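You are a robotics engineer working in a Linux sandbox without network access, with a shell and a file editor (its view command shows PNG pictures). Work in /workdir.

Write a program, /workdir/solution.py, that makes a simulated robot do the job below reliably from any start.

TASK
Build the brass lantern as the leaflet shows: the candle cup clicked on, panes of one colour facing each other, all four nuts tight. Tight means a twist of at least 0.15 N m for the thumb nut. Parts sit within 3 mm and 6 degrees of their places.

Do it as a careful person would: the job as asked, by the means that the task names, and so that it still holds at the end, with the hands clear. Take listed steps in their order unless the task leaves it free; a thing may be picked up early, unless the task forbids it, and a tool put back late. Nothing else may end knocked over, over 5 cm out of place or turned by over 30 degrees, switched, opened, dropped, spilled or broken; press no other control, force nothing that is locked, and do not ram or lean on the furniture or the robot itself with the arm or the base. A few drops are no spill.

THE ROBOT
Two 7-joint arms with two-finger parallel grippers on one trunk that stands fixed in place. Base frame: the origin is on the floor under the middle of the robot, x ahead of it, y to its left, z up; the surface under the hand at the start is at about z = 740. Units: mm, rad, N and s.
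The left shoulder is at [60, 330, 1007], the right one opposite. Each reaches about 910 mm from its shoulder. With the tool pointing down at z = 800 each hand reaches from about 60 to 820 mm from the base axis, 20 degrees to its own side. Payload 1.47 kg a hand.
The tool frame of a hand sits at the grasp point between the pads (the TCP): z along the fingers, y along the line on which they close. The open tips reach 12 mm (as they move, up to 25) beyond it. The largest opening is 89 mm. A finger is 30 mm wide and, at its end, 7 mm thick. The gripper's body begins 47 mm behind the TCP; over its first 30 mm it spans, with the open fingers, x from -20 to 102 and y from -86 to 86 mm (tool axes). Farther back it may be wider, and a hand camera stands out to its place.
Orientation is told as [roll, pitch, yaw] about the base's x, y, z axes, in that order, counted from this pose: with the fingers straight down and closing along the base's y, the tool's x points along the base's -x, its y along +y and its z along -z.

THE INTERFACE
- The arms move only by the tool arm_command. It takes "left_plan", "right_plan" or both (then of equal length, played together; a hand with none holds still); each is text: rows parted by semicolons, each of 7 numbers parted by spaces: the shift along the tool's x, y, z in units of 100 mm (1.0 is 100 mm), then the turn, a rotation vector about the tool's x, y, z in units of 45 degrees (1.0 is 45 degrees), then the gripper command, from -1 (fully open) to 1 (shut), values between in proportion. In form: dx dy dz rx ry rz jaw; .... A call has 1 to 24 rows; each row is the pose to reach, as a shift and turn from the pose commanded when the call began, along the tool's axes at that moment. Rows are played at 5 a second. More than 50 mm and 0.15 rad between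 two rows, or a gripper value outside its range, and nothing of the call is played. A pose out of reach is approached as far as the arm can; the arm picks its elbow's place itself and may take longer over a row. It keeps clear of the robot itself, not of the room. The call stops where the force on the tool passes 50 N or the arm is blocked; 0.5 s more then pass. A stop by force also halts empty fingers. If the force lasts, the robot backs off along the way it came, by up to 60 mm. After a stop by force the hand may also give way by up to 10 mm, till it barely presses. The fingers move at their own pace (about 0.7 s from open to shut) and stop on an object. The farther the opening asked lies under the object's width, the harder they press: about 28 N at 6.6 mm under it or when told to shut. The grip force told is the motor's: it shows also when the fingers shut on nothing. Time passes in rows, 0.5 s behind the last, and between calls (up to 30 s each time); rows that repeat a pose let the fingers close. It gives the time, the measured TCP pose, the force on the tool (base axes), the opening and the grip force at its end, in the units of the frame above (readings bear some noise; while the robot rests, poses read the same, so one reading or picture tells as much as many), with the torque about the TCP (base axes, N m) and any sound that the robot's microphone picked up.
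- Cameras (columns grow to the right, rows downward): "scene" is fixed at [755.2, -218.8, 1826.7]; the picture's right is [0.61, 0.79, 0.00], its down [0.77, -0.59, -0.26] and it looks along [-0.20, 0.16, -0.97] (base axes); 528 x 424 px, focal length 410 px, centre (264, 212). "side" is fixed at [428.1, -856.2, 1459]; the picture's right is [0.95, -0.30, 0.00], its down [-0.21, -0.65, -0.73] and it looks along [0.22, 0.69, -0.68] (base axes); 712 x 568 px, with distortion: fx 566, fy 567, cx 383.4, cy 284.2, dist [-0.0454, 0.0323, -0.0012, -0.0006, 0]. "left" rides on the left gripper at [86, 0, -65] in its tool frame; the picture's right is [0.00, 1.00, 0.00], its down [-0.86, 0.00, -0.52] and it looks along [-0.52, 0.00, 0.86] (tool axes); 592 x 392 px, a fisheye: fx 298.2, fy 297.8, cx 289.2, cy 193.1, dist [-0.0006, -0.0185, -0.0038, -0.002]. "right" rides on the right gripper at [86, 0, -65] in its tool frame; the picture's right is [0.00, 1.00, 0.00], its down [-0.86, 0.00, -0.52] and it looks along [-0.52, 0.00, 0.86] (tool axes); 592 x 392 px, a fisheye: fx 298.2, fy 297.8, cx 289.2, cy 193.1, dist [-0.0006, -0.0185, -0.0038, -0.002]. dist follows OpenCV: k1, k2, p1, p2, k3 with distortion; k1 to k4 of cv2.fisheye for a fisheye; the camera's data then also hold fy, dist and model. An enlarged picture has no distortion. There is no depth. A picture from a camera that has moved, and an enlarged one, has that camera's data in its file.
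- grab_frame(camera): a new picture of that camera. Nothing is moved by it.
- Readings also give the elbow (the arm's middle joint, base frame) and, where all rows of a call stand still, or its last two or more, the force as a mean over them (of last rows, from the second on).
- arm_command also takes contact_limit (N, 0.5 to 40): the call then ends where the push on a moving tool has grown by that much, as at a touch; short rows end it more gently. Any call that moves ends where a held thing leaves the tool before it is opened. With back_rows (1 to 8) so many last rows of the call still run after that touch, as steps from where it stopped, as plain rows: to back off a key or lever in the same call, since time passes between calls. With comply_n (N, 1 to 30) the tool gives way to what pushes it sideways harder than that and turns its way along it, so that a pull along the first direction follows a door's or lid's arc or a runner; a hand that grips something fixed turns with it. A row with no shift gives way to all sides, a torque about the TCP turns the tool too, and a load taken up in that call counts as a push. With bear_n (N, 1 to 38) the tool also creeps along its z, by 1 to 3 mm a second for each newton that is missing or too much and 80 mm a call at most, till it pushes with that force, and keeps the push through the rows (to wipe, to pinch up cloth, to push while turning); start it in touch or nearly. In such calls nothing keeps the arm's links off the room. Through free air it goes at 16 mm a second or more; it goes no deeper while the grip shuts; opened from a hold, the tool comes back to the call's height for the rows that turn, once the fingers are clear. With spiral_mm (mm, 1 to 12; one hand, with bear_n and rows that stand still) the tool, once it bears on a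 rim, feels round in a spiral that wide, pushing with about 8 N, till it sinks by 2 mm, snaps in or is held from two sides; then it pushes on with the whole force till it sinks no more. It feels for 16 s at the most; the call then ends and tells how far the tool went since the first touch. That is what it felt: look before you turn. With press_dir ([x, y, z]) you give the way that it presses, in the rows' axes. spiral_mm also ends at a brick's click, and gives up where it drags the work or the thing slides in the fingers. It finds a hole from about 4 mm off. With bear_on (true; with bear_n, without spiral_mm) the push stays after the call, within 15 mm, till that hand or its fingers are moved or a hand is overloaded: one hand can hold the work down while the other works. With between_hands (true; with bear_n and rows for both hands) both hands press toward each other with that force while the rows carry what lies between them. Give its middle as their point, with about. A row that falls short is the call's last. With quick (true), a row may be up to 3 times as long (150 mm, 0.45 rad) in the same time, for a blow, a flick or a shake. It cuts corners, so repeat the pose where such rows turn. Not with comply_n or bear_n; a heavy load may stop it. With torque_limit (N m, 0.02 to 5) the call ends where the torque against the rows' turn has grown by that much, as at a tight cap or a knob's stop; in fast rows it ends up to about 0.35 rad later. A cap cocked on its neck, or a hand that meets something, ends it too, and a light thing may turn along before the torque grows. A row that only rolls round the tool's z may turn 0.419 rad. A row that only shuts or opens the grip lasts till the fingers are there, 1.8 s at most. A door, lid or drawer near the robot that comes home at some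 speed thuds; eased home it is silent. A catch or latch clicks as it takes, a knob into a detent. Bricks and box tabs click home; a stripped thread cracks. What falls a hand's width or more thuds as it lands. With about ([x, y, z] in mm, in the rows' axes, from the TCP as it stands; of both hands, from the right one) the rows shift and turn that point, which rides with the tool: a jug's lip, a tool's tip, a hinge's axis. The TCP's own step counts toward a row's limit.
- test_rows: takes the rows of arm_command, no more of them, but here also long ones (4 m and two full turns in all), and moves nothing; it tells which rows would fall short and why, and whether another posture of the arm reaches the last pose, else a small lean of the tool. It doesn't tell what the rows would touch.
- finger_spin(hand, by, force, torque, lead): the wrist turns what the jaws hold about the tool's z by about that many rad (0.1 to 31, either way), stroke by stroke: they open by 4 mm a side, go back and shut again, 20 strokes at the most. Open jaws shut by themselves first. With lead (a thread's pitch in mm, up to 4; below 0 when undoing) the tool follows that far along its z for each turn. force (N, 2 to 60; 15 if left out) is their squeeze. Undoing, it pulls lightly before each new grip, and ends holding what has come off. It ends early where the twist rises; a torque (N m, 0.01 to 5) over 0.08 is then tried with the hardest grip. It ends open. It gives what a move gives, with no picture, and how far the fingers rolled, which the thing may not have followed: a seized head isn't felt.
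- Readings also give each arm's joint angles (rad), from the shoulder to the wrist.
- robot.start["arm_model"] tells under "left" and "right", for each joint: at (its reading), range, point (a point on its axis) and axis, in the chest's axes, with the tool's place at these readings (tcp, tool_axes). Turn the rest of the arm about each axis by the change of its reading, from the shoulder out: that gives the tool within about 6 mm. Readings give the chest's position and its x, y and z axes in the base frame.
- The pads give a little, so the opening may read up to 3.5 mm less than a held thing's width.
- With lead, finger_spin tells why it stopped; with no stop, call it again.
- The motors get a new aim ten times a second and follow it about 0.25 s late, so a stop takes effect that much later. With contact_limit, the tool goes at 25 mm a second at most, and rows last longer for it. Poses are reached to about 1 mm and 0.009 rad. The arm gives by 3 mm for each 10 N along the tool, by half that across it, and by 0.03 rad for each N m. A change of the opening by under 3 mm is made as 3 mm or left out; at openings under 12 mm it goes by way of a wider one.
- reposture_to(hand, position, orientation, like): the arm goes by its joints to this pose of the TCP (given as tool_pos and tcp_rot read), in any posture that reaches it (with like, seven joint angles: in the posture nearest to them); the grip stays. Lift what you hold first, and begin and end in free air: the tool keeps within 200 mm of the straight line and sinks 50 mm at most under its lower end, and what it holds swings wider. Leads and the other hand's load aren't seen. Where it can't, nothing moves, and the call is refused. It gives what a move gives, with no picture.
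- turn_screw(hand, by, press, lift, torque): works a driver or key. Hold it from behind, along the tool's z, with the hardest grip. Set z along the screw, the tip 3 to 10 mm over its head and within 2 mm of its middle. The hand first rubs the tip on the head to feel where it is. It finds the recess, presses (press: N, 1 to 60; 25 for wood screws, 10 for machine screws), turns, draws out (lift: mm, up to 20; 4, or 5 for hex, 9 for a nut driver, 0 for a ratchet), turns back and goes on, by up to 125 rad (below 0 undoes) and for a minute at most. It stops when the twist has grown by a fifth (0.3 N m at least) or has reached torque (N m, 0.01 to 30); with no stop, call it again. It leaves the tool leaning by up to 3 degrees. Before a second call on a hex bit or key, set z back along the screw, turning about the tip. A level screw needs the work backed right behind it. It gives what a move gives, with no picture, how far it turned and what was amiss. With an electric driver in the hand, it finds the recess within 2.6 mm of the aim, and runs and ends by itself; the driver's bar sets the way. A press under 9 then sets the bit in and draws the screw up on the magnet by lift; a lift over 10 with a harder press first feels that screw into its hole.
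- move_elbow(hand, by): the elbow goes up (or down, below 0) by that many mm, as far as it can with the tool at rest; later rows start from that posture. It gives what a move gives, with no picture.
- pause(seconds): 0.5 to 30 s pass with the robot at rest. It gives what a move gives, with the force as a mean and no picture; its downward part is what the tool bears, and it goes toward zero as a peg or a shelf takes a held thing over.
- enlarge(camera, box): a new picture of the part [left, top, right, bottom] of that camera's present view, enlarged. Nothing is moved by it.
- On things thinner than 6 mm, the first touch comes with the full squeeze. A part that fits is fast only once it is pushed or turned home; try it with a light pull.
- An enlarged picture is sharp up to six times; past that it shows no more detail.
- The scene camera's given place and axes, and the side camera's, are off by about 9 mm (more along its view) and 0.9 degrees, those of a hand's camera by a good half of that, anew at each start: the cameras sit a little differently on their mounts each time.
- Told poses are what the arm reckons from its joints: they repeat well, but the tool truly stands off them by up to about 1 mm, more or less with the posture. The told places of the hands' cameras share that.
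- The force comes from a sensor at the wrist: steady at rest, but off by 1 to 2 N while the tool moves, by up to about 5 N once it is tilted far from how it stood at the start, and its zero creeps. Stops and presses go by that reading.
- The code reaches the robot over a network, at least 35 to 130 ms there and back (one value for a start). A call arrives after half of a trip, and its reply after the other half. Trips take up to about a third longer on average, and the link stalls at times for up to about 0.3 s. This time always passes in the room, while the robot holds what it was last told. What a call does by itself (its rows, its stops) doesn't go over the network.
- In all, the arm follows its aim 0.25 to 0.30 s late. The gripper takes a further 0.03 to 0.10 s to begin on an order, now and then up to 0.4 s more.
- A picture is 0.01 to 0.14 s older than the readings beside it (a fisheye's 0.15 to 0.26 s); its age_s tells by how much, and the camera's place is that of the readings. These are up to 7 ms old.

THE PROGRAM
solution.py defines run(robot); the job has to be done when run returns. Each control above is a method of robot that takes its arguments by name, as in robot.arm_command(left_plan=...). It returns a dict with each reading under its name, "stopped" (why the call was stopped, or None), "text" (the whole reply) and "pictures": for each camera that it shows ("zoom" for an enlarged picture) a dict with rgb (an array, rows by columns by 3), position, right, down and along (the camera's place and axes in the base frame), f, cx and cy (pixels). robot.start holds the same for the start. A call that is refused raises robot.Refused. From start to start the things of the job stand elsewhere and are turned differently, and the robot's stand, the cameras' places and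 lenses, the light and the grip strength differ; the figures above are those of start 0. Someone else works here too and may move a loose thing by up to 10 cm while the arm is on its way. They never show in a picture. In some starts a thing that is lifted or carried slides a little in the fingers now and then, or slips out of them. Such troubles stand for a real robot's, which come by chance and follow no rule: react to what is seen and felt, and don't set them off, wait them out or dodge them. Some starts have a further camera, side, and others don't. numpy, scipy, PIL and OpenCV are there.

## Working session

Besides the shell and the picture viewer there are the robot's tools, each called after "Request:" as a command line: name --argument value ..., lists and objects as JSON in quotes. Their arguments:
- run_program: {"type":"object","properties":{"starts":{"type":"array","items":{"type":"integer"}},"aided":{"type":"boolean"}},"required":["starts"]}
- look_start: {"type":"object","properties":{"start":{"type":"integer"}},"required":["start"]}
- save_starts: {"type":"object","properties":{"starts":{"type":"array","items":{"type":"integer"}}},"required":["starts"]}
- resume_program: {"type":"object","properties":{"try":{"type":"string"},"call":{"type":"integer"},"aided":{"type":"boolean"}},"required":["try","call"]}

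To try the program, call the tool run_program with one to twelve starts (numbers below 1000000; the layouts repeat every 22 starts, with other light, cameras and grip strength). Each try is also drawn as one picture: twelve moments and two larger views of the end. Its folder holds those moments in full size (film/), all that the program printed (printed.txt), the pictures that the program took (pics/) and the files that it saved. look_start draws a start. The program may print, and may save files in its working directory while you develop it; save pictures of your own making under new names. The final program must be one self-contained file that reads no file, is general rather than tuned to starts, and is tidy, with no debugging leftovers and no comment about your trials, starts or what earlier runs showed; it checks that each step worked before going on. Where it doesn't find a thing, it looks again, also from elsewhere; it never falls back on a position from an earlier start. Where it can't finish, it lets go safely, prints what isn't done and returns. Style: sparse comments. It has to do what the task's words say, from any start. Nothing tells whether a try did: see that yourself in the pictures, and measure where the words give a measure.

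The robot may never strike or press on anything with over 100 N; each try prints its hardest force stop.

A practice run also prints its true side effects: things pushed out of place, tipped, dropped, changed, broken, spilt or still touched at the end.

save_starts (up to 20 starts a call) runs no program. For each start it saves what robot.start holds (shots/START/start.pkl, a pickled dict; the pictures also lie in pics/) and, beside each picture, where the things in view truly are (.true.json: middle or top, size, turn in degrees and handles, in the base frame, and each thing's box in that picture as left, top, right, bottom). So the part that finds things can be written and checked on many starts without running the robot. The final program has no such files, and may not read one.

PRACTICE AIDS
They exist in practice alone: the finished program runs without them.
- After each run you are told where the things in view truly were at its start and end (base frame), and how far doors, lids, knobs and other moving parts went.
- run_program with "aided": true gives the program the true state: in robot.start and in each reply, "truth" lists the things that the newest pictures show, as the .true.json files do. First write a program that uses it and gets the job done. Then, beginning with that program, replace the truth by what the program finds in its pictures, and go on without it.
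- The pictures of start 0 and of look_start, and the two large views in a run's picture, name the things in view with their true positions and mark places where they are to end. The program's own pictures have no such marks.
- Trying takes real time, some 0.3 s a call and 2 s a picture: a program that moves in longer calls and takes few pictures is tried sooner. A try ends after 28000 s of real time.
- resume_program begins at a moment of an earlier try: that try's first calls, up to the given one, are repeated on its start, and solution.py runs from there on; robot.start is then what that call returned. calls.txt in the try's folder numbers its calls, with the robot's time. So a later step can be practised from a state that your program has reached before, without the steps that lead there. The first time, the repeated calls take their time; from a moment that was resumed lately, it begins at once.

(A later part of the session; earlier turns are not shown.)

```bash
cd /workdir/runs; cut -c1-260 007_start1/log.txt | head -150
```

```text
  #1 4s/4 r arm_c n18  -> [381.1, -332.5, 1050.3] F[-0.2, -0.3, 0.2] T[0.04, -0.03, 0.0] op88.8/0.0 q[-0.3, 1.4, -0.8] 
  #2 8s/8 r arm_c n17  -> [349.6, -440.1, 1019.9] F[-0.1, 0.1, 0.2] T[-0.02, -0.02, 0.0] op88.8/0.0 q[-0.3, 1.3, 0.4] 
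  #3 14s/14 l arm_c n24  -> [506.5, 236.1, 1018.7] F[0.1, 0.1, 0.1] T[-0.03, 0.01, 0.0] op88.8/0.1 q[-0.1, 1.3, -0.3] 
  #4 19s/18 l arm_c n24  -> [633.1, 321.5, 959.6] F[0.0, -0.2, 0.0] T[0.03, 0.0, -0.01] op88.8/0.1 q[0.1, 1.2, 1.7] 
  #6 24s/24 l arm_c n20  -> [656.2, 379.1, 963.3] F[0.8, -0.1, -0.4] T[0.02, 0.08, 0.01] op88.8/0.0 q[0.1, 0.6, 0.1] 
  #8 26s/29 l arm_c n7  -> [609.7, 249.7, 947.8] F[2.1, -0.2, -0.8] T[0.04, 0.15, 0.03] op88.8/0.0 q[-0.9, 0.0, 0.9] 
  #10 31s/36 l arm_c n23  -> [640.2, 237.0, 959.2] F[-0.2, 0.4, 0.1] T[-0.05, -0.04, 0.01] op88.8/0.1 q[0.3, 1.2, -1.6] 
  #12 35s/44 l arm_c n16  -> [635.8, 73.8, 961.7] F[1.0, 0.5, -0.3] T[-0.07, 0.1, -0.06] op88.8/0.1 q[0.2, 0.5, -0.3] 
  #14 40s/50 l arm_c n16  -> [350.0, 439.5, 1019.9] F[-0.1, 0.0, 0.3] T[-0.01, -0.02, -0.01] op88.8/0.0 q[-0.3, 1.3, 0.4] 
  #15 43s/52 r arm_c n15  -> [632.4, -341.8, 959.4] F[-0.3, 0.1, -0.4] T[-0.02, -0.05, 0.01] op88.8/0.0 q[-0.1, 1.2, 1.8] 
  #17 47s/56 r arm_c n18  -> [655.8, -479.5, 963.6] F[-0.6, 0.0, -0.1] T[0.0, -0.08, 0.02] op88.8/0.0 q[-0.0, 0.6, 0.1] 
  #19 50s/59 r arm_c n9  -> [609.8, -329.4, 948.1] F[-0.3, -0.5, -0.2] T[0.06, -0.05, 0.06] op88.8/0.1 q[0.0, -0.1, -0.0] 
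  #21 55s/64 r arm_c n23  -> [640.3, -338.1, 959.2] F[-0.1, -0.1, 0.0] T[0.01, -0.02, -0.01] op88.8/0.1 q[0.1, 1.2, -1.7] 
  #23 59s/69 r arm_c n16  -> [636.1, -154.3, 961.9] F[-0.2, -0.2, 0.0] T[0.03, -0.03, 0.01] op88.8/0.1 q[0.2, 0.5, -0.4] 
  #25 64s/77 r arm_c n21  -> [661.4, -50.4, 962.3] F[-0.1, -0.1, -0.3] T[0.01, -0.03, 0.0] op88.8/0.0 q[-0.1, 1.4, 1.6] 
board wood [646.0, -310.0, 753.3] 1.00 tilt 0
rack wood [646.0, 251.2, 748.9] 0.67 tilt 0
foot brass [692.5, -4.1, 819.3] 0.71 tilt 0
roof brass [683.0, -357.7, 788.7] 0.79 tilt 0
post dark [721.5, -242.7, 806.4] 0.87 tilt 0
post dark [651.1, -177.0, 806.6] 0.84 tilt 0
post dark [721.2, -176.9, 806.6] 0.84 tilt 0
post dark [651.4, -242.2, 804.7] 0.83 tilt 0
candle white [605.9, -162.6, 780.5] 0.94 tilt 1
pane blue [745.7, 306.3, 781.6] 0.69 tilt 3
pane blue [617.2, 312.5, 782.7] 0.69 tilt 3
pane orange [547.5, 315.6, 785.1] 0.85 tilt 1
pane orange [678.0, 309.7, 782.0] 0.63 tilt 1
cup brass [544.7, -155.0, 763.5] 0.78 tilt 3
panel brass [608.1, 192.7, 765.6] 0.67 tilt 5
panel brass [676.0, 189.8, 766.7] 0.64 tilt 2
panel brass [545.4, 195.2, 766.4] 0.61 tilt 3
panel brass [740.1, 187.0, 767.3] 0.60 tilt 1
nut brass [676.3, -496.8, 753.7] 0.81 tilt 90
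nut brass [530.2, -343.6, 763.7] 0.71 tilt 90
nut brass [546.6, -264.9, 763.1] 0.64 tilt 90
nut brass [568.3, -512.8, 753.1] 0.63 tilt 90
  #27 84s/113 r arm_c n21  -> [621.4, -3.7, 953.8] F[0.1, 0.0, -0.1] T[-0.01, 0.02, 0.0] op29.6/0.0 q[-0.1, 1.3, -0.2] 
  lantern [693.8, -2.7, 743.0] R[0.0, 0.0, 43.8] score 0.70 step [1.2, 1.5, -0.3] [-0.13, 0.14, -0.08] truth d[1.8, 1.3, 3.0] yaw 44.0 tilt 0 z[740.0, 892.0]
  #29 85s/116 r arm_c n2  -> [623.6, -1.5, 933.9] F[-0.3, 0.1, -0.1] T[-0.01, -0.06, 0.0] op29.6/0.1 q[-0.1, 1.3, -0.2] 
  #30 88s/119 r arm_c n2 {'contact_limit': 4} -> [623.5, -1.8, 878.7] F[-0.3, 0.4, -0.1] T[-0.06, -0.05, 0.0] op29.6/0.0 q[-0.1, 1.2, -0.2] 
  feel -> -0.2737063625038395 2.8s
  #31 89s/120 r arm_c n1  -> [623.3, -1.6, 878.9] F[-0.9, 0.6, 0.3] T[-0.05, -0.03, 0.01] op6.1/28.3 q[-0.1, 1.2, -0.2] 
  #32 92s/124 r arm_c n13  -> [499.2, 1.0, 879.0] F[3.6, -0.1, -0.1] T[-0.05, -0.1, -0.02] op6.1/27.3 q[-0.1, 0.9, -0.0] 
  #33 93s/125 r arm_c n1  -> [496.5, 2.4, 880.0] F[-0.3, 0.1, -0.2] T[-0.01, -0.04, -0.01] op30.0/0.1 q[-0.1, 0.9, -0.0] 
  #34 95s/126 r arm_c n5  -> [496.6, 2.6, 955.0] F[-0.1, 0.1, -0.1] T[-0.01, -0.02, 0.0] op30.0/0.1 q[-0.1, 1.1, -0.1] 
  lantern [569.8, -0.9, 742.9] R[0.0, 0.0, 43.4] score 0.61 step [-0.0, 0.0, 0.3] [-0.02, 0.0, 0.0] truth d[2.8, 1.1, 2.9] yaw 44.0 tilt 0 z[740.0, 892.0]
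=== saved foot call 35 time 94.6 real 128
  plan right cup [544.7, -155.0, 763.5] ('cost 0.08', '[0.0, 0.0, 39.9] R[173.9, 46.6, 0.0]', 41, 'pick', [206.04, 0.69, 0.11], [0.01, -0.04, -1.0], 'place', [116.19, 0.88, -0.08], [0.0, 0.0, -1.0]) 1.7s
  #36 99s/134 r arm_c n9  -> [544.5, -151.5, 844.4] F[-0.3, 0.3, -0.1] T[-0.04, -0.05, 0.0] op40.7/0.1 q[-0.1, 0.8, -0.1] 
  sight cup [546.7, -153.7, 752.1] R[0.1, 0.1, 0.0] scores [0.68] truth d[2.7, 1.2, 3.6] yaw 163.0 tilt 0 z[749.0, 776.0]
  #38 100s/137 r arm_c n2  -> [547.5, -154.0, 832.2] F[-0.2, 0.2, -0.1] T[-0.02, -0.05, 0.0] op40.7/0.0 q[-0.1, 0.8, -0.1] 
  #39 103s/139 r arm_c n8 {'contact_limit': 4} -> [547.4, -153.8, 791.6] F[-0.1, 0.3, 0.0] T[-0.04, -0.02, -0.01] op40.7/0.1 q[-0.1, 0.7, -0.1] 
  feel -> -0.46038667510292763 2.6s
  #40 104s/141 r arm_c n1  -> [547.4, -153.7, 791.8] F[-0.7, 0.5, 0.2] T[0.01, -0.06, 0.0] op26.9/28.1 q[-0.1, 0.7, -0.1] 
  #41 105s/143 r arm_c n3  -> [546.4, -154.3, 826.6] F[-0.3, -0.1, -0.8] T[0.02, -0.05, 0.0] op26.9/28.0 q[-0.1, 0.8, -0.1] 
  pick -> ('right', '[-0.6, -0.4, 39.5] R[-173.7, -46.6, -0.1]') 15.3s
  #42 109s/148 r arm_c n12  -> [571.1, -1.2, 948.1] F[-0.2, 0.1, -0.7] T[-0.01, -0.05, -0.01] op26.9/28.1 q[-0.1, 1.2, 0.1] 
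  load score 0.79 step [-0.6, 0.9, 0.5] [-0.03, -0.09, 0.0] doubt [0.17, 0.06, 0.19] [0.25, 0.26, 0.0]
  lantern [569.7, -1.7, 742.8] R[0.0, 0.0, 43.4] score 0.70 step [-0.2, -0.7, -0.1] [0.13, 0.18, 0.01] truth d[2.7, 0.3, 2.8] yaw 44.0 tilt 0 z[740.0, 892.0]
  #44 110s/151 r arm_c n1  -> [571.1, -1.3, 948.2] F[-0.1, 0.0, -0.9] T[0.01, -0.02, -0.01] op26.9/28.0 q[-0.1, 1.2, 0.1] 
  #45 115s/160 r arm_c n6 {'contact_limit': 4} -> [571.1, -1.1, 828.8] F[-0.2, 0.0, -0.4] T[0.0, -0.04, 0.0] op26.9/28.2 q[-0.1, 0.9, 0.1] 
  load score 0.69 step [-0.7, 0.2, 0.7] [-0.05, 0.08, 0.0] doubt [0.47, 0.14, 0.53] [0.36, 0.68, 0.0]
  lantern [570.1, -2.0, 742.6] R[0.0, 0.0, 43.4] score 0.61 step [0.3, -0.3, -0.2] [-0.01, 0.07, -0.08] truth d[3.1, -0.0, 2.6] yaw 44.0 tilt 0 z[740.0, 892.0]
  #47 116s/163 r arm_c n2  -> [571.7, -0.9, 822.1] F[-0.6, -0.2, -0.9] T[0.04, -0.1, 0.0] op26.9/28.0 q[-0.1, 0.9, 0.1] 
  #48 118s/165 r arm_c n9 {'contact_limit': 5} -> [572.2, -0.1, 809.2] F[-0.3, 0.3, 0.3] T[-0.03, -0.06, 0.0] op26.9/27.7 q[-0.1, 0.9, 0.1] ["stopped in row 7 (right hand): the force on the tool changed by as much as was asked; the commanded pose now lies on t
  feel -> 7.9582460212481125 2.8s
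  lower -> 2.9582460212481125 4.1s
  #49 121s/168 r arm_c n8 {'bear_n': 25} -> [573.6, 0.2, 799.5] F[-9.3, -6.9, 24.3] T[-0.19, 0.29, -0.02] op26.9/27.8 q[-0.1, 0.9, 0.2] ['heard: snap']
  #50 122s/170 r arm_c n1  -> [573.6, 0.1, 799.2] F[0.0, 0.1, 0.0] T[-0.01, 0.0, -0.01] op40.7/0.0 q[-0.1, 0.9, 0.1] 
  #51 124s/174 r arm_c n8  -> [572.2, -0.9, 914.2] F[-0.4, 0.0, 0.0] T[0.0, -0.07, -0.01] op40.7/0.0 q[-0.1, 1.1, 0.1] 
=== saved 0 call 51 time 124.2 real 174
  plan right candle [605.9, -162.6, 780.5] ('cost 0.00', '[0.0, 0.0, 61.1] R[180.0, 0.0, 0.0]', 35, 'pick', [151.83, 0.82, -0.31], [0.0, -0.01, -1.0], 'place', [113.02, 0.95, -0.08], [0.0, 0.0, -1.0]) 0.4s
  #52 128s/180 r arm_c n11  -> [602.5, -162.9, 850.5] F[-0.3, 0.3, -0.1] T[-0.03, -0.05, -0.01] op34.9/0.1 q[-0.0, 0.9, 0.3] 
  sight candle [607.4, -163.0, 750.4] R[0.1, -0.7, -0.0] scores [0.65] truth d[2.0, -0.0, 1.4] yaw 133.0 tilt 0 z[749.0, 809.0]
  #54 129s/182 r arm_c n2  -> [603.3, -164.1, 835.0] F[-0.1, -0.1, -0.1] T[0.01, -0.02, -0.01] op34.9/0.1 q[-0.0, 0.9, 0.3] 
  #55 131s/185 r arm_c n8 {'contact_limit': 4} -> [604.0, -163.8, 795.6] F[-0.1, 0.0, 0.0] T[0.0, -0.02, 0.0] op34.9/0.1 q[-0.0, 0.8, 0.3] 
  feel -> -15.818889089740349 2.5s
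  #56 132s/186 r arm_c n1  -> [603.9, -163.9, 795.5] F[-0.4, -0.2, -0.3] T[0.03, -0.06, 0.0] op20.8/28.6 q[-0.0, 0.8, 0.3] 
  #57 134s/188 r arm_c n3  -> [603.7, -163.9, 830.7] F[-0.2, 0.1, -0.5] T[-0.01, -0.02, -0.01] op20.8/27.9 q[-0.0, 0.8, 0.3] 
  pick -> ('right', '[3.0, -0.6, 45.3] R[179.8, -0.3, -0.3]') 13.5s
  #58 137s/193 r arm_c n12  -> [566.3, -4.8, 938.1] F[-0.3, 0.3, -0.2] T[-0.03, -0.05, 0.0] op20.8/28.0 q[-0.1, 1.2, 0.1] 
  load score 0.54 step [0.5, 1.2, -1.3] [-0.22, 0.22, 0.0] doubt [0.36, 0.08, 0.36] [0.17, 0.3, 0.0]
  lantern [569.9, -1.6, 743.0] R[0.0, 0.0, 43.4] score 0.68 step [-0.3, 0.5, 0.4] [0.1, 0.17, 0.07] truth d[2.9, 0.4, 3.0] yaw 44.0 tilt 0 z[740.0, 892.0]
  #60 138s/196 r arm_c n1  -> [565.6, -3.9, 938.2] F[-0.1, 0.2, -0.5] T[-0.02, -0.01, 0.0] op20.8/27.8 q[-0.1, 1.2, 0.1] 
  #61 143s/202 r arm_c n5 {'contact_limit': 4} -> [566.0, -3.6, 836.2] F[0.8, -0.1, 1.8] T[0.04, -0.11, 0.0] op20.8/28.4 q[-0.1, 0.9, 0.1] 
  load score 0.45 step [0.1, -0.0, -0.4] [0.04, -0.38, 0.0] doubt [0.57, 0.16, 0.54] [0.27, 0.5, 0.0]
  lantern [570.0, -1.9, 742.9] R[0.0, 0.0, 43.5] score 0.67 step [-0.1, -0.2, -0.1] [0.09, 0.14, 0.1] truth d[3.0, 0.1, 2.9] yaw 44.0 tilt 0 z[740.0, 892.0]
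  #63 144s/205 r arm_c n2  -> [566.5, -3.6, 828.9] F[2.8, 0.9, 1.0] T[0.03, -0.21, 0.0] op20.8/28.1 q[-0.1, 0.9, 0.1] 
  #64 146s/208 r arm_c n10 {'contact_limit': 5} -> [566.3, -3.6, 822.4] F[0.3, 0.2, 0.6] T[-0.02, -0.09, -0.01] op20.8/28.1 q[-0.1, 0.9, 0.1] ["stopped in row 5 (right hand): the force on the tool changed by as much as was asked; the commanded pose now lies on
  feel -> 7.912001776814047 3.0s
  lower -> 2.912001776814047 5.2s
  #65 147s/210 r arm_c n1  -> [565.1, -3.9, 822.4] F[-0.5, 0.0, -0.1] T[0.01, -0.08, -0.01] op34.4/0.0 q[-0.1, 0.9, 0.1] 
  #66 149s/212 r arm_c n7  -> [565.7, -3.5, 930.7] F[-0.4, -0.2, 0.0] T[0.03, -0.07, -0.01] op34.4/0.1 q[-0.1, 1.2, 0.1] 
=== saved 1 call 66 time 148.8 real 212
  plan right post [651.4, -242.2, 804.7] ('cost 0.02', '[0.0, 1.0, 107.1] R[124.7, -124.7, 5.4]', 32, 'pick', [141.21, 0.83, -0.19], [0.09, -0.01, -1.0], 'place', [88.23, 0.97, 0.11], [0.06, 0.06, -1.0]) 0.1s
  #67 152s/216 r arm_c n11  -> [643.8, -241.5, 911.7] F[-0.3, 0.2, -0.4] T[-0.02, -0.05, -0.01] op31.5/0.0 q[-0.0, 1.0, 0.2] 
  sight post [652.4, -243.1, 751.4] R[0.0, -0.2, 89.9] scores [0.73] truth d[2.3, -0.3, 2.4] yaw -90.0 tilt 0 z[749.0, 859.0]
  #69 153s/218 r arm_c n2  -> [646.6, -243.5, 899.0] F[-0.5, 0.0, -0.2] T[0.02, -0.08, -0.01] op31.5/0.0 q[-0.0, 0.9, 0.2] 
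  #70 156s/221 r arm_c n8 {'contact_limit': 4} -> [650.1, -243.0, 858.8] F[-0.4, -0.1, -0.3] T[0.03, -0.07, 0.0] op31.5/0.1 q[-0.0, 0.8, 0.2] 
  feel -> 0.4147913138666285 3.0s
  #71 157s/224 r arm_c n1  -> [649.3, -243.7, 858.3] F[0.0, 0.2, -0.2] T[0.05, -0.1, 0.0] op18.1/27.9 q[-0.0, 0.8, 0.2] 
  #72 158s/228 r arm_c n3  -> [649.3, -243.5, 894.4] F[-0.6, 0.0, -0.6] T[0.0, -0.11, -0.01] op18.1/27.9 q[-0.0, 0.9, 0.2] 
  pick -> ('right', '[-6.5, -0.2, 107.2] R[-124.5, 125.0, -4.6]') 15.9s
  #73 162s/234 r arm_c n16  -> [569.9, 68.4, 1015.9] F[-0.4, 0.0, -0.7] T[0.02, -0.06, -0.01] op18.1/28.1 q[-0.1, 1.4, -0.0] 
  load score 0.67 step [0.4, 0.2, -1.1] [-0.44, -0.27, 0.05] doubt [0.36, 0.05, 0.32] [0.06, 0.17, 0.33]
  lantern [569.2, -1.1, 742.7] R[0.0, 0.0, 43.5] score 0.61 step [-0.9, 0.7, -0.2] [0.02, 0.19, -0.03] truth d[2.2, 0.9, 2.7] yaw 44.0 tilt 0 z[740.0, 892.0]
  #75 163s/237 r arm_c n2  -> [568.6, 69.0, 1006.9] F[-0.2, -0.3, -0.5] T[0.05, -0.03, 0.0] op18.1/28.1 q[-0.1, 1.3, -0.0] 
  #76 170s/252 r arm_c n12 {'contact_limit': 5} -> [569.3, 67.5, 873.1] F[-0.8, -0.1, -0.1] T[0.02, -0.09, -0.01] op18.1/28.1 q[-0.2, 1.0, -0.0] ["stopped in row 12 (right hand): the force on the tool changed by as much as was asked; the commanded pose now lie
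  feel -> 6.147607522739687 14.9s
  lower -> 1.147607522739687 16.6s
  #77 171s/253 r arm_c n1  -> [569.3, 67.5, 873.1] F[-0.3, 0.2, -0.3] T[-0.01, -0.06, -0.01] op31.9/0.0 q[-0.2, 1.0, -0.0] 
  #78 173s/255 r arm_c n5  -> [569.3, 67.6, 932.1] F[-0.3, -0.2, 0.0] T[0.04, -0.05, -0.01] op32.3/0.0 q[-0.1, 1.1, -0.0] 
=== saved 2 call 78 time 172.8 real 255
  plan right post [651.1, -177.0, 806.6] ('cost 0.06', '[0.0, 1.0, 107.1] R[124.7, -124.7, 5.4]', 32, 'pick', [128.52, 0.86, -0.31], [0.09, 0.0, -1.0], 'place', [71.01, 1.02, 0.27], [0.06, 0.06, -1.0]) 0.0s
  #79 176s/259 r arm_c n12  -> [645.4, -176.9, 913.8] F[-0.3, -0.4, -0.2] T[0.07, -0.05, 0.0] op32.3/0.1 q[-0.0, 1.0, 0.3] 
  sight post [652.2, -176.6, 751.7] R[0.1, -0.3, 89.9] scores [0.75] truth d[2.1, 0.2, 2.7] yaw -90.0 tilt 0 z[749.0, 859.0]
  #81 177s/262 r arm_c n2  -> [647.5, -176.7, 898.6] F[-0.9, 0.3, -0.1] T[-0.04, -0.14, -0.01] op32.3/0.0 q[-0.0, 0.9, 0.3] 
  #82 180s/264 r arm_c n8 {'contact_limit': 4} -> [651.4, -177.6, 858.6] F[-0.2, 0.1, -0.2] T[-0.01, -0.03, 0.0] op31.9/0.0 q[-0.0, 0.9, 0.3] 
  feel -> -0.16025020834203155 2.6s
  #83 181s/266 r arm_c n1  -> [652.0, -176.6, 859.0] F[-0.5, -0.1, 0.3] T[-0.03, -0.1, 0.0] op18.1/27.9 q[-0.0, 0.9, 0.3] 
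  #84 182s/269 r arm_c n3  -> [651.5, -176.8, 894.3] F[0.1, -0.2, -0.5] T[0.05, 0.0, -0.01] op18.1/27.4 q[-0.0, 0.9, 0.3] 
  pick -> ('right', '[-8.5, -0.8, 106.6] R[-124.9, 124.6, -5.2]') 14.0s
  #85 186s/276 r arm_c n15  -> [640.1, -3.2, 1016.0] F[-0.6, -0.1, -0.4] T[0.03, -0.1, -0.01] op18.1/28.2 q[-0.1, 1.4, -0.2] 
  load score 0.61 step [-0.4, 1.1, -0.2] [-0.37, -0.17, 0.05] doubt [0.38, 0.05, 0.33] [0.07, 0.17, 0.34]
  lantern [568.5, -1.2, 743.2] R[0.0, 0.0, 43.5] score 0.65 step [-0.7, 0.1, 0.5] [0.14, 0.02, -0.03] truth d[1.5, 0.8, 3.2] yaw 44.0 tilt 0 z[740.0, 892.0]
  #87 187s/279 r arm_c n2  -> [639.4, -2.4, 1008.6] F[-0.4, 0.2, -0.3] T[-0.02, -0.07, -0.01] op18.1/27.9 q[-0.1, 1.4, -0.2] 
  #88 194s/293 r arm_c n12 {'contact_limit': 5} -> [639.6, -3.8, 874.0] F[0.9, -0.5, 0.5] T[0.0, -0.04, -0.01] op18.1/28.3 q[-0.1, 1.0, -0.2] ["stopped in row 12 (right hand): the force on the tool changed by as much as was asked; the commanded pose now lies o
  feel -> 5.9973524853765054 13.7s
  lower -> 0.9973524853765054 15.0s
  #89 195s/294 r arm_c n1  -> [638.7, -3.3, 874.0] F[-0.1, 0.0, 0.0] T[0.02, -0.02, -0.01] op32.3/0.1 q[-0.1, 1.0, -0.2] 
  #90 197s/296 r arm_c n5  -> [638.9, -3.8, 931.2] F[-0.2, 0.2, -0.3] T[-0.01, -0.04, -0.01] op32.3/0.2 q[-0.1, 1.2, -0.2] 
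=== saved 3 call 90 time 196.8 real 296
  plan right post [721.5, -242.7, 806.4] ('cost 0.00', '[0.0, 0.0, 107.1] R[127.3, -127.3, -0.0]', 32, 'pick', [51.17, 1.14, -0.13], [0.0, 0.01, -1.0], 'place', [162.87, 0.93, 0.11], [0.0, 0.0, -1.0]) 0.0s
  #91 200s/301 r arm_c n12  -> [720.2, -243.3, 913.4] F[-0.3, 0.3, -0.3] T[-0.04, -0.05, 0.0] op32.3/0.1 q[0.0, 1.3, 0.1] 
  sight post [721.8, -243.3, 750.8] R[0.2, -0.1, 89.9] scores [0.67] truth d[1.8, -0.5, 1.8] yaw -90.0 tilt 0 z[749.0, 859.0]
  #93 201s/304 r arm_c n2  -> [721.0, -243.7, 897.6] F[-0.3, 0.1, -0.1] T[0.0, -0.05, -0.01] op32.3/0.0 q[0.0, 1.2, 0.1] 
  #94 204s/307 r arm_c n8 {'contact_limit': 4} -> [721.4, -243.7, 857.9] F[-0.3, 0.2, -0.2] T[-0.02, -0.05, 0.0] op31.9/0.1 q[0.0, 1.2, 0.1] 
  feel -> -0.019352569483004994 3.2s
  #95 205s/310 r arm_c n1  -> [721.4, -243.7, 858.1] F[-0.3, 0.2, 0.1] T[-0.03, -0.06, -0.01] op18.1/27.8 q[0.0, 1.2, 0.1] 
  #96 206s/313 r arm_c n3  -> [721.2, -243.6, 892.4] F[-0.3, -0.1, -0.8] T[0.03, -0.04, -0.01] op18.1/27.8 q[0.0, 1.2, 0.1] 
  pick -> ('right', '[0.6, 0.2, 107.1] R[127.2, -127.2, -0.0]') 16.9s
  #97 211s/320 r arm_c n17  -> [496.7, 0.7, 1016.7] F[-0.1, 0.4, -0.4] T[-0.04, -0.02, -0.01] op18.1/28.0 q[-0.1, 1.3, -0.1] 
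  load score 0.65 step [0.8, 0.6, 6.9] [0.35, -0.23, 0.13] doubt [0.42, 0.06, 0.42] [0.08, 0.21, 0.39]
  lantern [569.3, -0.8, 742.9] R[0.0, 0.0, 43.5] score 0.69 step [0.7, 0.4, -0.3] [0.15, 0.05, 0.0] truth d[2.3, 1.2, 2.9] yaw 44.0 tilt 0 z[740.0, 892.0]
  #99 212s/324 r arm_c n2  -> [496.8, 0.9, 1015.7] F[-0.2, 0.0, -0.4] T[0.01, -0.03, -0.01] op18.1/27.8 q[-0.1, 1.3, -0.1] 
  #100 219s/339 r arm_c n12 {'contact_limit': 5} -> [497.6, -0.0, 881.2] F[0.8, -1.1, 0.3] T[0.01, -0.08, -0.01] op18.1/27.9 q[-0.1, 1.0, -0.0] ["stopped in row 12 (right hand): the force on the tool changed by as much as was asked; the commanded pose now lies
  feel -> 6.257266533567952 15.3s
  lower -> 1.257266533567952 17.4s
  #101 220s/341 r arm_c n1  -> [497.4, 1.4, 881.0] F[-0.2, 0.0, -0.2] T[0.01, -0.03, -0.01] op32.3/0.2 q[-0.1, 1.0, -0.0] 
```

View /workdir/runs/007_start1/film.png

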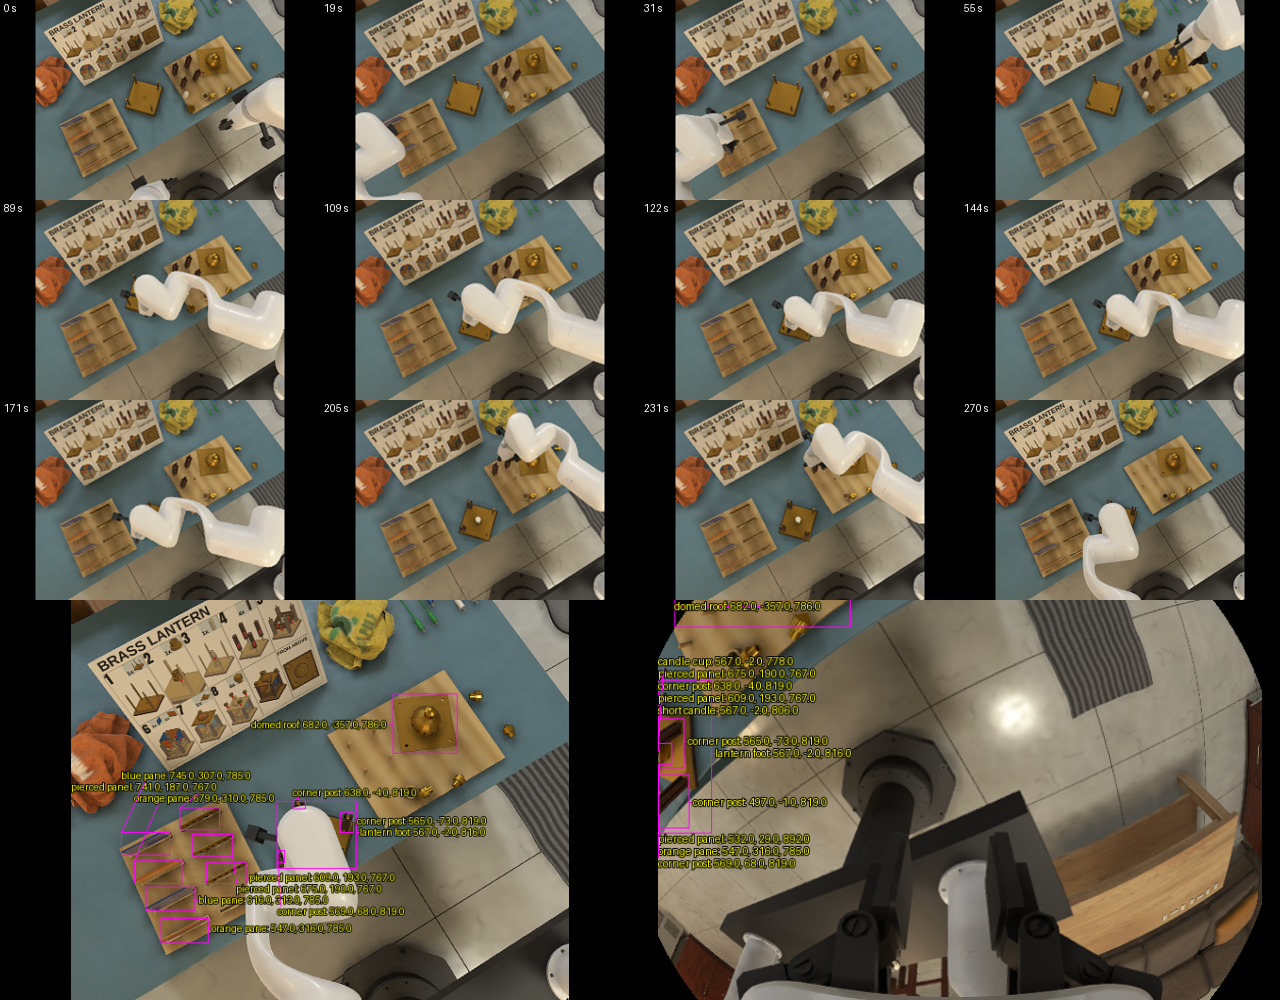

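```bash
cd /workdir/runs; cut -c1-330 007_start1/log.txt | tail -n +168 | head -60; grep -o '"stopped in.*' 007_start1/log.txt | head -2; echo; grep -A14 'saved foot' 007_start0/log.txt | cut -c1-250; tail -32 007_start0/log.txt | cut -c1-250 | head -22
```

```text
  lower -> 0.09075006068440583 20.4s
  #113 244s/385 r arm_c n1  -> [567.4, -71.9, 874.0] F[-0.5, 0.2, 0.0] T[-0.02, -0.08, -0.02] op32.3/0.0 q[-0.1, 0.8, -0.3] 
  #114 245s/387 r arm_c n5  -> [566.9, -71.3, 931.8] F[-0.1, 0.3, 0.0] T[-0.03, -0.02, -0.02] op32.3/0.0 q[-0.0, 1.0, -0.3] 
=== saved 5 call 114 time 245.3 real 387
  plan left panel [545.4, 195.2, 766.4] ('cost 0.07', '[0.0, 0.0, 48.6] R[0.0, 180.0, 0.0]', 17, 'pick', [231.1, 0.61, -1.29], [0.05, 0.03, -1.0], 'place', [162.68, 0.81, 1.31], [0.0, 0.0, -1.0]) 0.0s
  #115 249s/391 r arm_c n15  -> [349.6, -437.8, 1020.8] F[-0.1, 0.3, -0.1] T[-0.04, -0.03, -0.01] op32.3/0.0 q[-0.1, 1.3, 0.2] 
  #116 254s/396 l arm_c n22  -> [540.0, 190.9, 850.7] F[0.0, 0.1, 0.3] T[-0.02, 0.01, 0.0] op16.4/0.0 q[0.1, 0.8, -1.4] 
  sight panel [544.2, 195.4, 750.4] R[-1.5, -2.0, 87.4] scores [0.75] truth d[-0.5, -0.7, 1.4] yaw -93.0 tilt 0 z[749.0, 785.0]
  #118 255s/398 l arm_c n2  -> [539.2, 193.6, 838.2] F[0.0, -0.1, 0.5] T[0.02, 0.0, -0.01] op16.4/0.0 q[0.1, 0.7, -1.4] 
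  #119 258s/401 l arm_c n8 {'contact_limit': 4} -> [540.9, 193.3, 798.8] F[0.1, 0.0, 0.3] T[0.0, 0.01, -0.01] op16.4/0.1 q[0.2, 0.6, -1.5] 
  feel -> -0.06615377080486819 2.7s
  #120 259s/404 l arm_c n1  -> [541.3, 193.3, 798.8] F[1.2, -0.2, 0.3] T[0.0, -0.03, 0.16] op3.1/25.4 q[0.2, 0.6, -1.5] 
  #121 260s/407 l arm_c n3  -> [541.0, 193.8, 833.0] F[0.0, 0.0, -0.5] T[-0.02, 0.0, -0.01] op3.1/25.5 q[0.1, 0.7, -1.4] 
  pick -> ('left', '[-1.8, -1.3, 48.5] R[-0.8, -179.8, 0.1]') 20.5s
  #122 264s/414 l arm_c n15  -> [538.1, 114.3, 968.1] F[-0.2, -0.1, -0.9] T[0.04, -0.02, -0.02] op3.1/25.4 q[0.1, 1.1, -0.1] 
  #123 267s/420 l arm_c n14  -> [534.4, 34.0, 957.7] F[0.1, 0.0, -0.5] T[0.0, 0.01, 0.0] op3.1/25.3 q[0.2, 1.2, 1.2] 
  load score 0.66 step [0.6, -1.6, 0.2] [0.28, -0.13, -0.09] doubt [0.84, 0.06, 1.28] [0.18, 1.22, 0.09]
  lantern [566.4, -3.1, 740.6] R[0.0, 0.0, 43.5] score 0.55 step [-3.0, -2.1, -3.4] [-0.0, 0.02, -0.01] truth d[-0.6, -1.1, 0.6] yaw 44.0 tilt 0 z[740.0, 892.0]
  #125 269s/425 l arm_c n3  -> [533.5, 31.4, 928.7] F[2.4, 1.4, -0.3] T[0.05, -0.06, 0.01] op3.1/26.1 q[0.2, 1.1, 1.2] 
  #126 270s/430 l arm_c n12 {'contact_limit': 5} -> [534.3, 30.9, 923.8] F[0.7, 0.8, 0.6] T[0.0, 0.01, -0.02] op3.1/25.4 q[0.2, 1.1, 1.2] ["stopped in row 5 (left hand): the force on the tool changed by as much as was asked; the commanded pose now lies on the row's line, as far along as the tool got"]
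  feel -> 116.49713423900187 4.5s
  lower -> 111.49713423900187 7.7s
Traceback (most recent call last):
  File "solution.py", line 1389, in run
    b.fit_on(*step); save(b,i)
    ~~~~~~~~^^^^^^^
  File "solution.py", line 1263, in fit_on
    self.finish(hand, part, seat, short)
    ~~~~~~~~~~~^^^^^^^^^^^^^^^^^^^^^^^^^
  File "solution.py", line 1269, in finish
    raise Mishap("short")
<run_path>.Mishap: short

"stopped in row 7 (right hand): the force on the tool changed by as much as was asked; the commanded pose now lies on the row's line, as far along as the tool got"]
"stopped in row 5 (right hand): the force on the tool changed by as much as was asked; the commanded pose now lies on the row's line, as far along as the tool got"]

=== saved foot call 35 time 98.7 real 124
  plan right cup [530.9, -259.0, 763.1] ('cost 0.09', '[-1.8, 0.5, 39.8] R[177.6, -23.4, 7.8]', 41, 'pick', [247.19, 0.62, -0.44], [0.0, -0.01, -1.0], 'place', [159.2, 0.69, 0.08], [0.07, 0.05, -1.0]) 1.3s
  #36 104s/128 r arm_c n13  -> [531.1, -258.6, 844.7] F[-0.1, 0.0, 0.0] T[-0.01, -0.01, 0.01] op40.7/0.1 q[0.4, 0.8, 0.1] 
  sight cup [532.2, -259.5, 750.3] R[0.2, 0.3, 0.0] scores [0.71] truth d[1.3, -1.6, 1.8] yaw -16.0 tilt 0 z[749.0, 776.0]
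  #38 105s/130 r arm_c n2  -> [527.7, -259.0, 830.4] F[0.4, -0.5, 0.0] T[0.09, 0.06, 0.01] op40.7/0.0 q[0.4, 0.7, 0.1] 
  #39 108s/133 r arm_c n8 {'contact_limit': 4} -> [530.7, -260.0, 789.8] F[0.5, -0.2, 0.2] T[0.02, 0.07, 0.0] op40.7/0.0 q[0.6, 0.6, 0.0] 
  feel -> -0.39386632401969485 2.4s
  #40 109s/134 r arm_c n1  -> [530.8, -259.7, 790.1] F[0.2, -0.1, 0.1] T[0.0, 0.04, 0.01] op26.8/27.9 q[0.6, 0.6, 0.0] 
  #41 110s/136 r arm_c n3  -> [530.5, -259.6, 824.8] F[0.2, -0.8, -0.7] T[0.11, 0.02, 0.02] op26.8/27.5 q[0.5, 0.7, 0.1] 
  pick -> ('right', '[-1.9, -0.8, 39.4] R[-177.7, 23.2, -7.8]') 12.8s
  #42 114s/143 r arm_c n16  -> [569.3, -39.0, 946.2] F[0.2, -0.4, -0.7] T[0.06, 0.03, 0.02] op26.8/28.1 q[0.5, 1.1, -0.4] 
  load score 0.62 step [-0.5, 1.9, 0.3] [0.06, -0.11, 0.0] doubt [0.18, 0.06, 0.17] [0.25, 0.29, 0.0]
  lantern [569.9, -38.2, 741.3] R[0.0, 0.0, 49.1] score 0.63 step [0.0, -0.6, 0.7] [-0.12, 0.3, -0.04] truth d[1.9, -0.2, 1.3] yaw 139.0 tilt 0 z[740.0, 892.0]
  #44 115s/147 r arm_c n1  -> [568.4, -38.6, 946.2] F[0.2, -0.4, -0.4] T[0.06, 0.03, 0.01] op26.8/28.1 q[0.5, 1.1, -0.4] 
  #45 121s/155 r arm_c n6 {'contact_limit': 4} -> [568.2, -38.2, 827.5] F[0.2, -0.2, -0.7] T[0.04, 0.04, 0.02] op26.8/27.6 q[0.6, 0.9, -0.5] 
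  #48 124s/161 r arm_c n9 {'contact_limit': 5} -> [570.1, -37.6, 812.1] F[-0.3, -0.7, -0.7] T[0.1, -0.04, 0.02] op26.8/27.9 q[0.6, 0.8, -0.5] ["stopped in row 6 (right hand): the force on the tool changed by as much as was asked; the commanded pose n
  feel -> 11.691355520760505 2.6s
  lower -> 6.691355520760505 4.4s
  #49 126s/164 r arm_c n8 {'bear_n': 25} -> [571.3, -35.8, 800.2] F[-13.3, -4.5, 23.9] T[-0.12, 0.37, 0.05] op26.8/27.5 q[0.7, 0.8, -0.5] ['heard: snap']
  #50 128s/166 r arm_c n1  -> [571.3, -35.9, 800.1] F[0.2, -0.3, 0.1] T[0.05, 0.02, 0.02] op41.1/0.1 q[0.7, 0.8, -0.5] 
  #51 130s/169 r arm_c n8  -> [571.6, -35.6, 918.3] F[0.3, -0.5, -0.3] T[0.08, 0.04, 0.01] op41.1/0.0 q[0.5, 1.0, -0.4] 
=== saved 0 call 51 time 130.3 real 169
  plan right candle [612.1, -229.5, 780.5] ('cost 0.00', '[0.0, 0.0, 61.1] R[180.0, 0.0, 0.0]', 35, 'pick', [162.59, 0.79, -0.17], [0.0, 0.01, -1.0], 'place', [131.39, 0.91, 0.08], [0.0, 0.0, -1.0]) 0.4s
  #52 134s/172 r arm_c n13  -> [612.4, -230.9, 853.9] F[0.5, -0.6, 0.0] T[0.09, 0.06, 0.01] op35.2/0.1 q[0.7, 1.0, -0.2] 
  !! sight the candle is not where it was
  sight candle [612.1, -229.2, 750.5] R[0.6, -0.2, 0.0] scores [0.17] truth d[0.1, -0.5, 1.5] yaw 161.0 tilt 0 z[749.0, 809.0]
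  !! pick the candle is not where it was
Traceback (most recent call last):
  File "solution.py", line 1389, in run
    b.fit_on(*step); save(b,i)
    ~~~~~~~~^^^^^^^
  File "solution.py", line 1255, in fit_on
    hand, seat = self.pick(part, choose)
                 ~~~~~~~~~^^^^^^^^^^^^^^
  File "solution.py", line 1328, in g
    try: r=f(self,*a,**k)
           ~^^^^^^^^^^^^^
```

```bash
cd /workdir/runs; tail -42 007_start6/log.txt | cut -c1-250 | head -36; sed -n 45,55p 007_start1/calls.txt | cut -c1-400; ls 007_start1 | head -80
```

```text
  #83 188s/270 r arm_c n8 {'contact_limit': 4} -> [635.3, -77.2, 857.1] F[0.0, 0.0, 0.0] T[-0.02, -0.01, 0.01] op31.9/0.0 q[-0.2, 0.9, 0.5] 
  feel -> 0.3592360141470164 3.4s
  #84 189s/272 r arm_c n1  -> [635.4, -77.2, 856.8] F[0.1, 0.0, 0.0] T[-0.01, 0.0, 0.01] op18.0/28.4 q[-0.2, 0.9, 0.5] 
  #85 190s/274 r arm_c n3  -> [635.4, -77.5, 891.6] F[-0.1, 0.2, -0.2] T[-0.04, -0.04, 0.0] op18.0/28.1 q[-0.1, 1.0, 0.5] 
  pick -> ('right', '[-7.5, -0.2, 107.1] R[-124.6, 124.8, -5.3]') 13.9s
  #86 193s/277 r arm_c n10  -> [618.3, 5.2, 1012.9] F[0.0, 0.1, -0.1] T[-0.03, -0.01, 0.0] op18.0/28.5 q[-0.2, 1.4, 0.7] 
  load score 0.58 step [-0.6, 0.5, 0.1] [0.36, -0.07, 0.05] doubt [0.41, 0.05, 0.3] [0.06, 0.19, 0.36]
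  lantern [572.2, 58.2, 740.4] R[0.0, 0.0, -3.3] score 0.62 step [-0.3, 0.2, 0.7] [0.02, -0.01, -0.07] truth d[-1.8, 0.2, 0.4] yaw 177.0 tilt 0 z[740.0, 892.0]
  #88 194s/282 r arm_c n2  -> [617.6, 5.6, 1006.0] F[0.0, 0.1, -0.5] T[-0.02, -0.01, 0.01] op18.0/27.4 q[-0.2, 1.4, 0.7] 
  #89 201s/297 r arm_c n12 {'contact_limit': 5} -> [618.4, 6.0, 872.3] F[-0.3, -0.1, -0.1] T[-0.02, -0.03, 0.01] op18.0/27.9 q[-0.2, 1.0, 0.7] ["stopped in row 11 (right hand): the force on the tool changed by as much as was asked; the commanded pose
  feel -> 6.439209041325103 15.0s
  lower -> 1.4392090413251033 17.6s
  #90 202s/299 r arm_c n1  -> [618.7, 6.1, 872.5] F[-0.1, 0.0, 0.1] T[-0.02, -0.02, 0.01] op31.9/0.2 q[-0.2, 1.0, 0.7] 
  #91 204s/301 r arm_c n5  -> [618.9, 6.3, 932.5] F[-0.1, 0.1, 0.1] T[-0.03, -0.01, 0.0] op32.3/0.2 q[-0.2, 1.2, 0.7] 
=== saved 3 call 91 time 204.1 real 301
  plan right post [711.4, -138.8, 803.8] ('cost 0.03', '[0.0, 1.0, 107.1] R[124.7, -124.7, 5.4]', 32, 'pick', [62.46, 1.0, -0.21], [0.09, 0.01, -1.0], 'place', [90.07, 0.99, 0.81], [0.01, 0.09, -1.0]) 0.0s
  #92 207s/304 r arm_c n9  -> [705.0, -139.7, 911.5] F[-0.2, 0.1, 0.1] T[-0.03, -0.03, 0.0] op32.3/0.1 q[-0.1, 1.1, 0.3] 
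  sight post [711.1, -138.4, 749.1] R[0.1, -0.1, 93.2] scores [0.69] truth d[-0.9, 0.5, 0.1] yaw -87.0 tilt 0 z[749.0, 859.0]
  #94 208s/307 r arm_c n2  -> [707.0, -138.7, 897.1] F[0.0, 0.1, 0.1] T[-0.02, -0.01, 0.01] op32.3/0.1 q[-0.1, 1.1, 0.3] 
  #95 211s/313 r arm_c n8 {'contact_limit': 4} -> [710.3, -138.7, 856.7] F[-0.2, 0.1, -0.1] T[-0.03, -0.03, 0.01] op31.9/0.1 q[-0.1, 1.0, 0.3] 
  feel -> 0.5126390396494898 5.3s
  #96 212s/314 r arm_c n1  -> [710.4, -138.7, 856.7] F[-0.1, 0.0, 0.0] T[-0.01, -0.02, 0.01] op18.0/28.1 q[-0.1, 1.0, 0.3] 
  #97 213s/317 r arm_c n3  -> [710.5, -138.8, 892.7] F[0.1, -0.1, 0.1] T[-0.01, 0.01, 0.01] op18.0/28.1 q[-0.1, 1.1, 0.3] 
  pick -> ('right', '[-8.8, -0.4, 107.2] R[-124.6, 124.5, -5.3]') 16.1s
  #98 218s/325 r arm_c n22  -> [525.5, 110.8, 1013.6] F[-0.2, 0.1, 0.1] T[-0.02, -0.03, -0.01] op18.0/28.2 q[-0.2, 1.4, -0.7] 
  load score 0.51 step [-1.2, 0.5, 0.2] [0.03, 0.05, 0.05] doubt [0.42, 0.06, 0.3] [0.07, 0.2, 0.38]
  lantern [573.5, 57.2, 739.9] R[0.0, 0.0, -3.3] score 0.61 step [1.2, -1.0, -0.5] [0.06, 0.13, 0.0] truth d[-0.5, -0.8, -0.1] yaw 177.0 tilt 0 z[740.0, 892.0]
  #100 220s/330 r arm_c n2  -> [526.4, 110.5, 1006.9] F[-0.2, 0.2, 0.0] T[-0.04, -0.03, -0.01] op18.0/28.5 q[-0.2, 1.3, -0.7] 
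  #101 222s/334 r arm_c n12 {'contact_limit': 5} -> [526.4, 110.3, 997.2] F[-0.2, 0.2, 0.0] T[-0.04, 0.03, -0.01] op18.0/28.2 q[-0.2, 1.3, -0.7] ["stopped in row 6 (right hand): the force on the tool changed by as much as was asked; the commanded pos
  feel -> 131.32020913547237 3.9s
  lower -> 126.32020913547237 6.9s
Traceback (most recent call last):
  File "solution.py", line 1389, in run
    b.fit_on(*step); save(b,i)
    ~~~~~~~~^^^^^^^
  File "solution.py", line 1263, in fit_on
45 115.3 s arm_command
46 115.4 s enlarge
47 116.5 s arm_command
48 118.5 s arm_command
49 120.7 s arm_command
50 122.0 s arm_command
51 124.2 s arm_command
52 127.6 s arm_command
53 127.6 s enlarge
54 128.7 s arm_command
55 131.4 s arm_command
calls.txt
d028_lantern.jpg
d035_lantern.jpg
d037_cup.jpg
d043_lantern.jpg
d043_load.jpg
d046_lantern.jpg
d046_load.jpg
d053_candle.jpg
d059_lantern.jpg
d059_load.jpg
d062_lantern.jpg
d062_load.jpg
d068_post.jpg
d074_lantern.jpg
d074_load.jpg
d080_post.jpg
d086_lantern.jpg
d086_load.jpg
d092_post.jpg
d098_lantern.jpg
d098_load.jpg
d104_post.jpg
d110_lantern.jpg
d110_load.jpg
d117_panel.jpg
d124_lantern.jpg
d124_load.jpg
film
film.png
log.txt
pics
printed.txt
solution.py
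st_0.pkl
st_1.pkl
st_2.pkl
st_3.pkl
st_4.pkl
st_5.pkl
st_foot.pkl
```

```bash
cd /workdir; cat dev/m.py; python3 dev/m.py v/a.png 2 1 runs/007_start6/d099_lantern.jpg runs/007_start1/d124_lantern.jpg runs/007_start0/d053_candle.jpg runs/007_start1/d046_lantern.jpg; ls runs/007_start6/pics | tail -5
```

```text
import sys,cv2,numpy as np
# usage: m.py out cols scale files...
out,cols,sc=sys.argv[1],int(sys.argv[2]),float(sys.argv[3])
ims=[]
for f in sys.argv[4:]:
    im=cv2.imread(f); im=cv2.resize(im,None,fx=sc,fy=sc,interpolation=cv2.INTER_CUBIC if sc>1 else cv2.INTER_AREA)
    cv2.putText(im,f.split('/')[-1][:-4],(3,14),0,.5,(255,255,255),1); ims.append(im)
H=max(i.shape[0] for i in ims);W=max(i.shape[1] for i in ims)
o=np.zeros((H*((len(ims)+cols-1)//cols),W*cols,3),np.uint8)
for k,i in enumerate(ims): o[k//cols*H:k//cols*H+i.shape[0],k%cols*W:k%cols*W+i.shape[1]]=i
cv2.imwrite(out,o)
110_zoom.png
117_zoom.json
117_zoom.png
124_zoom.json
124_zoom.png
```

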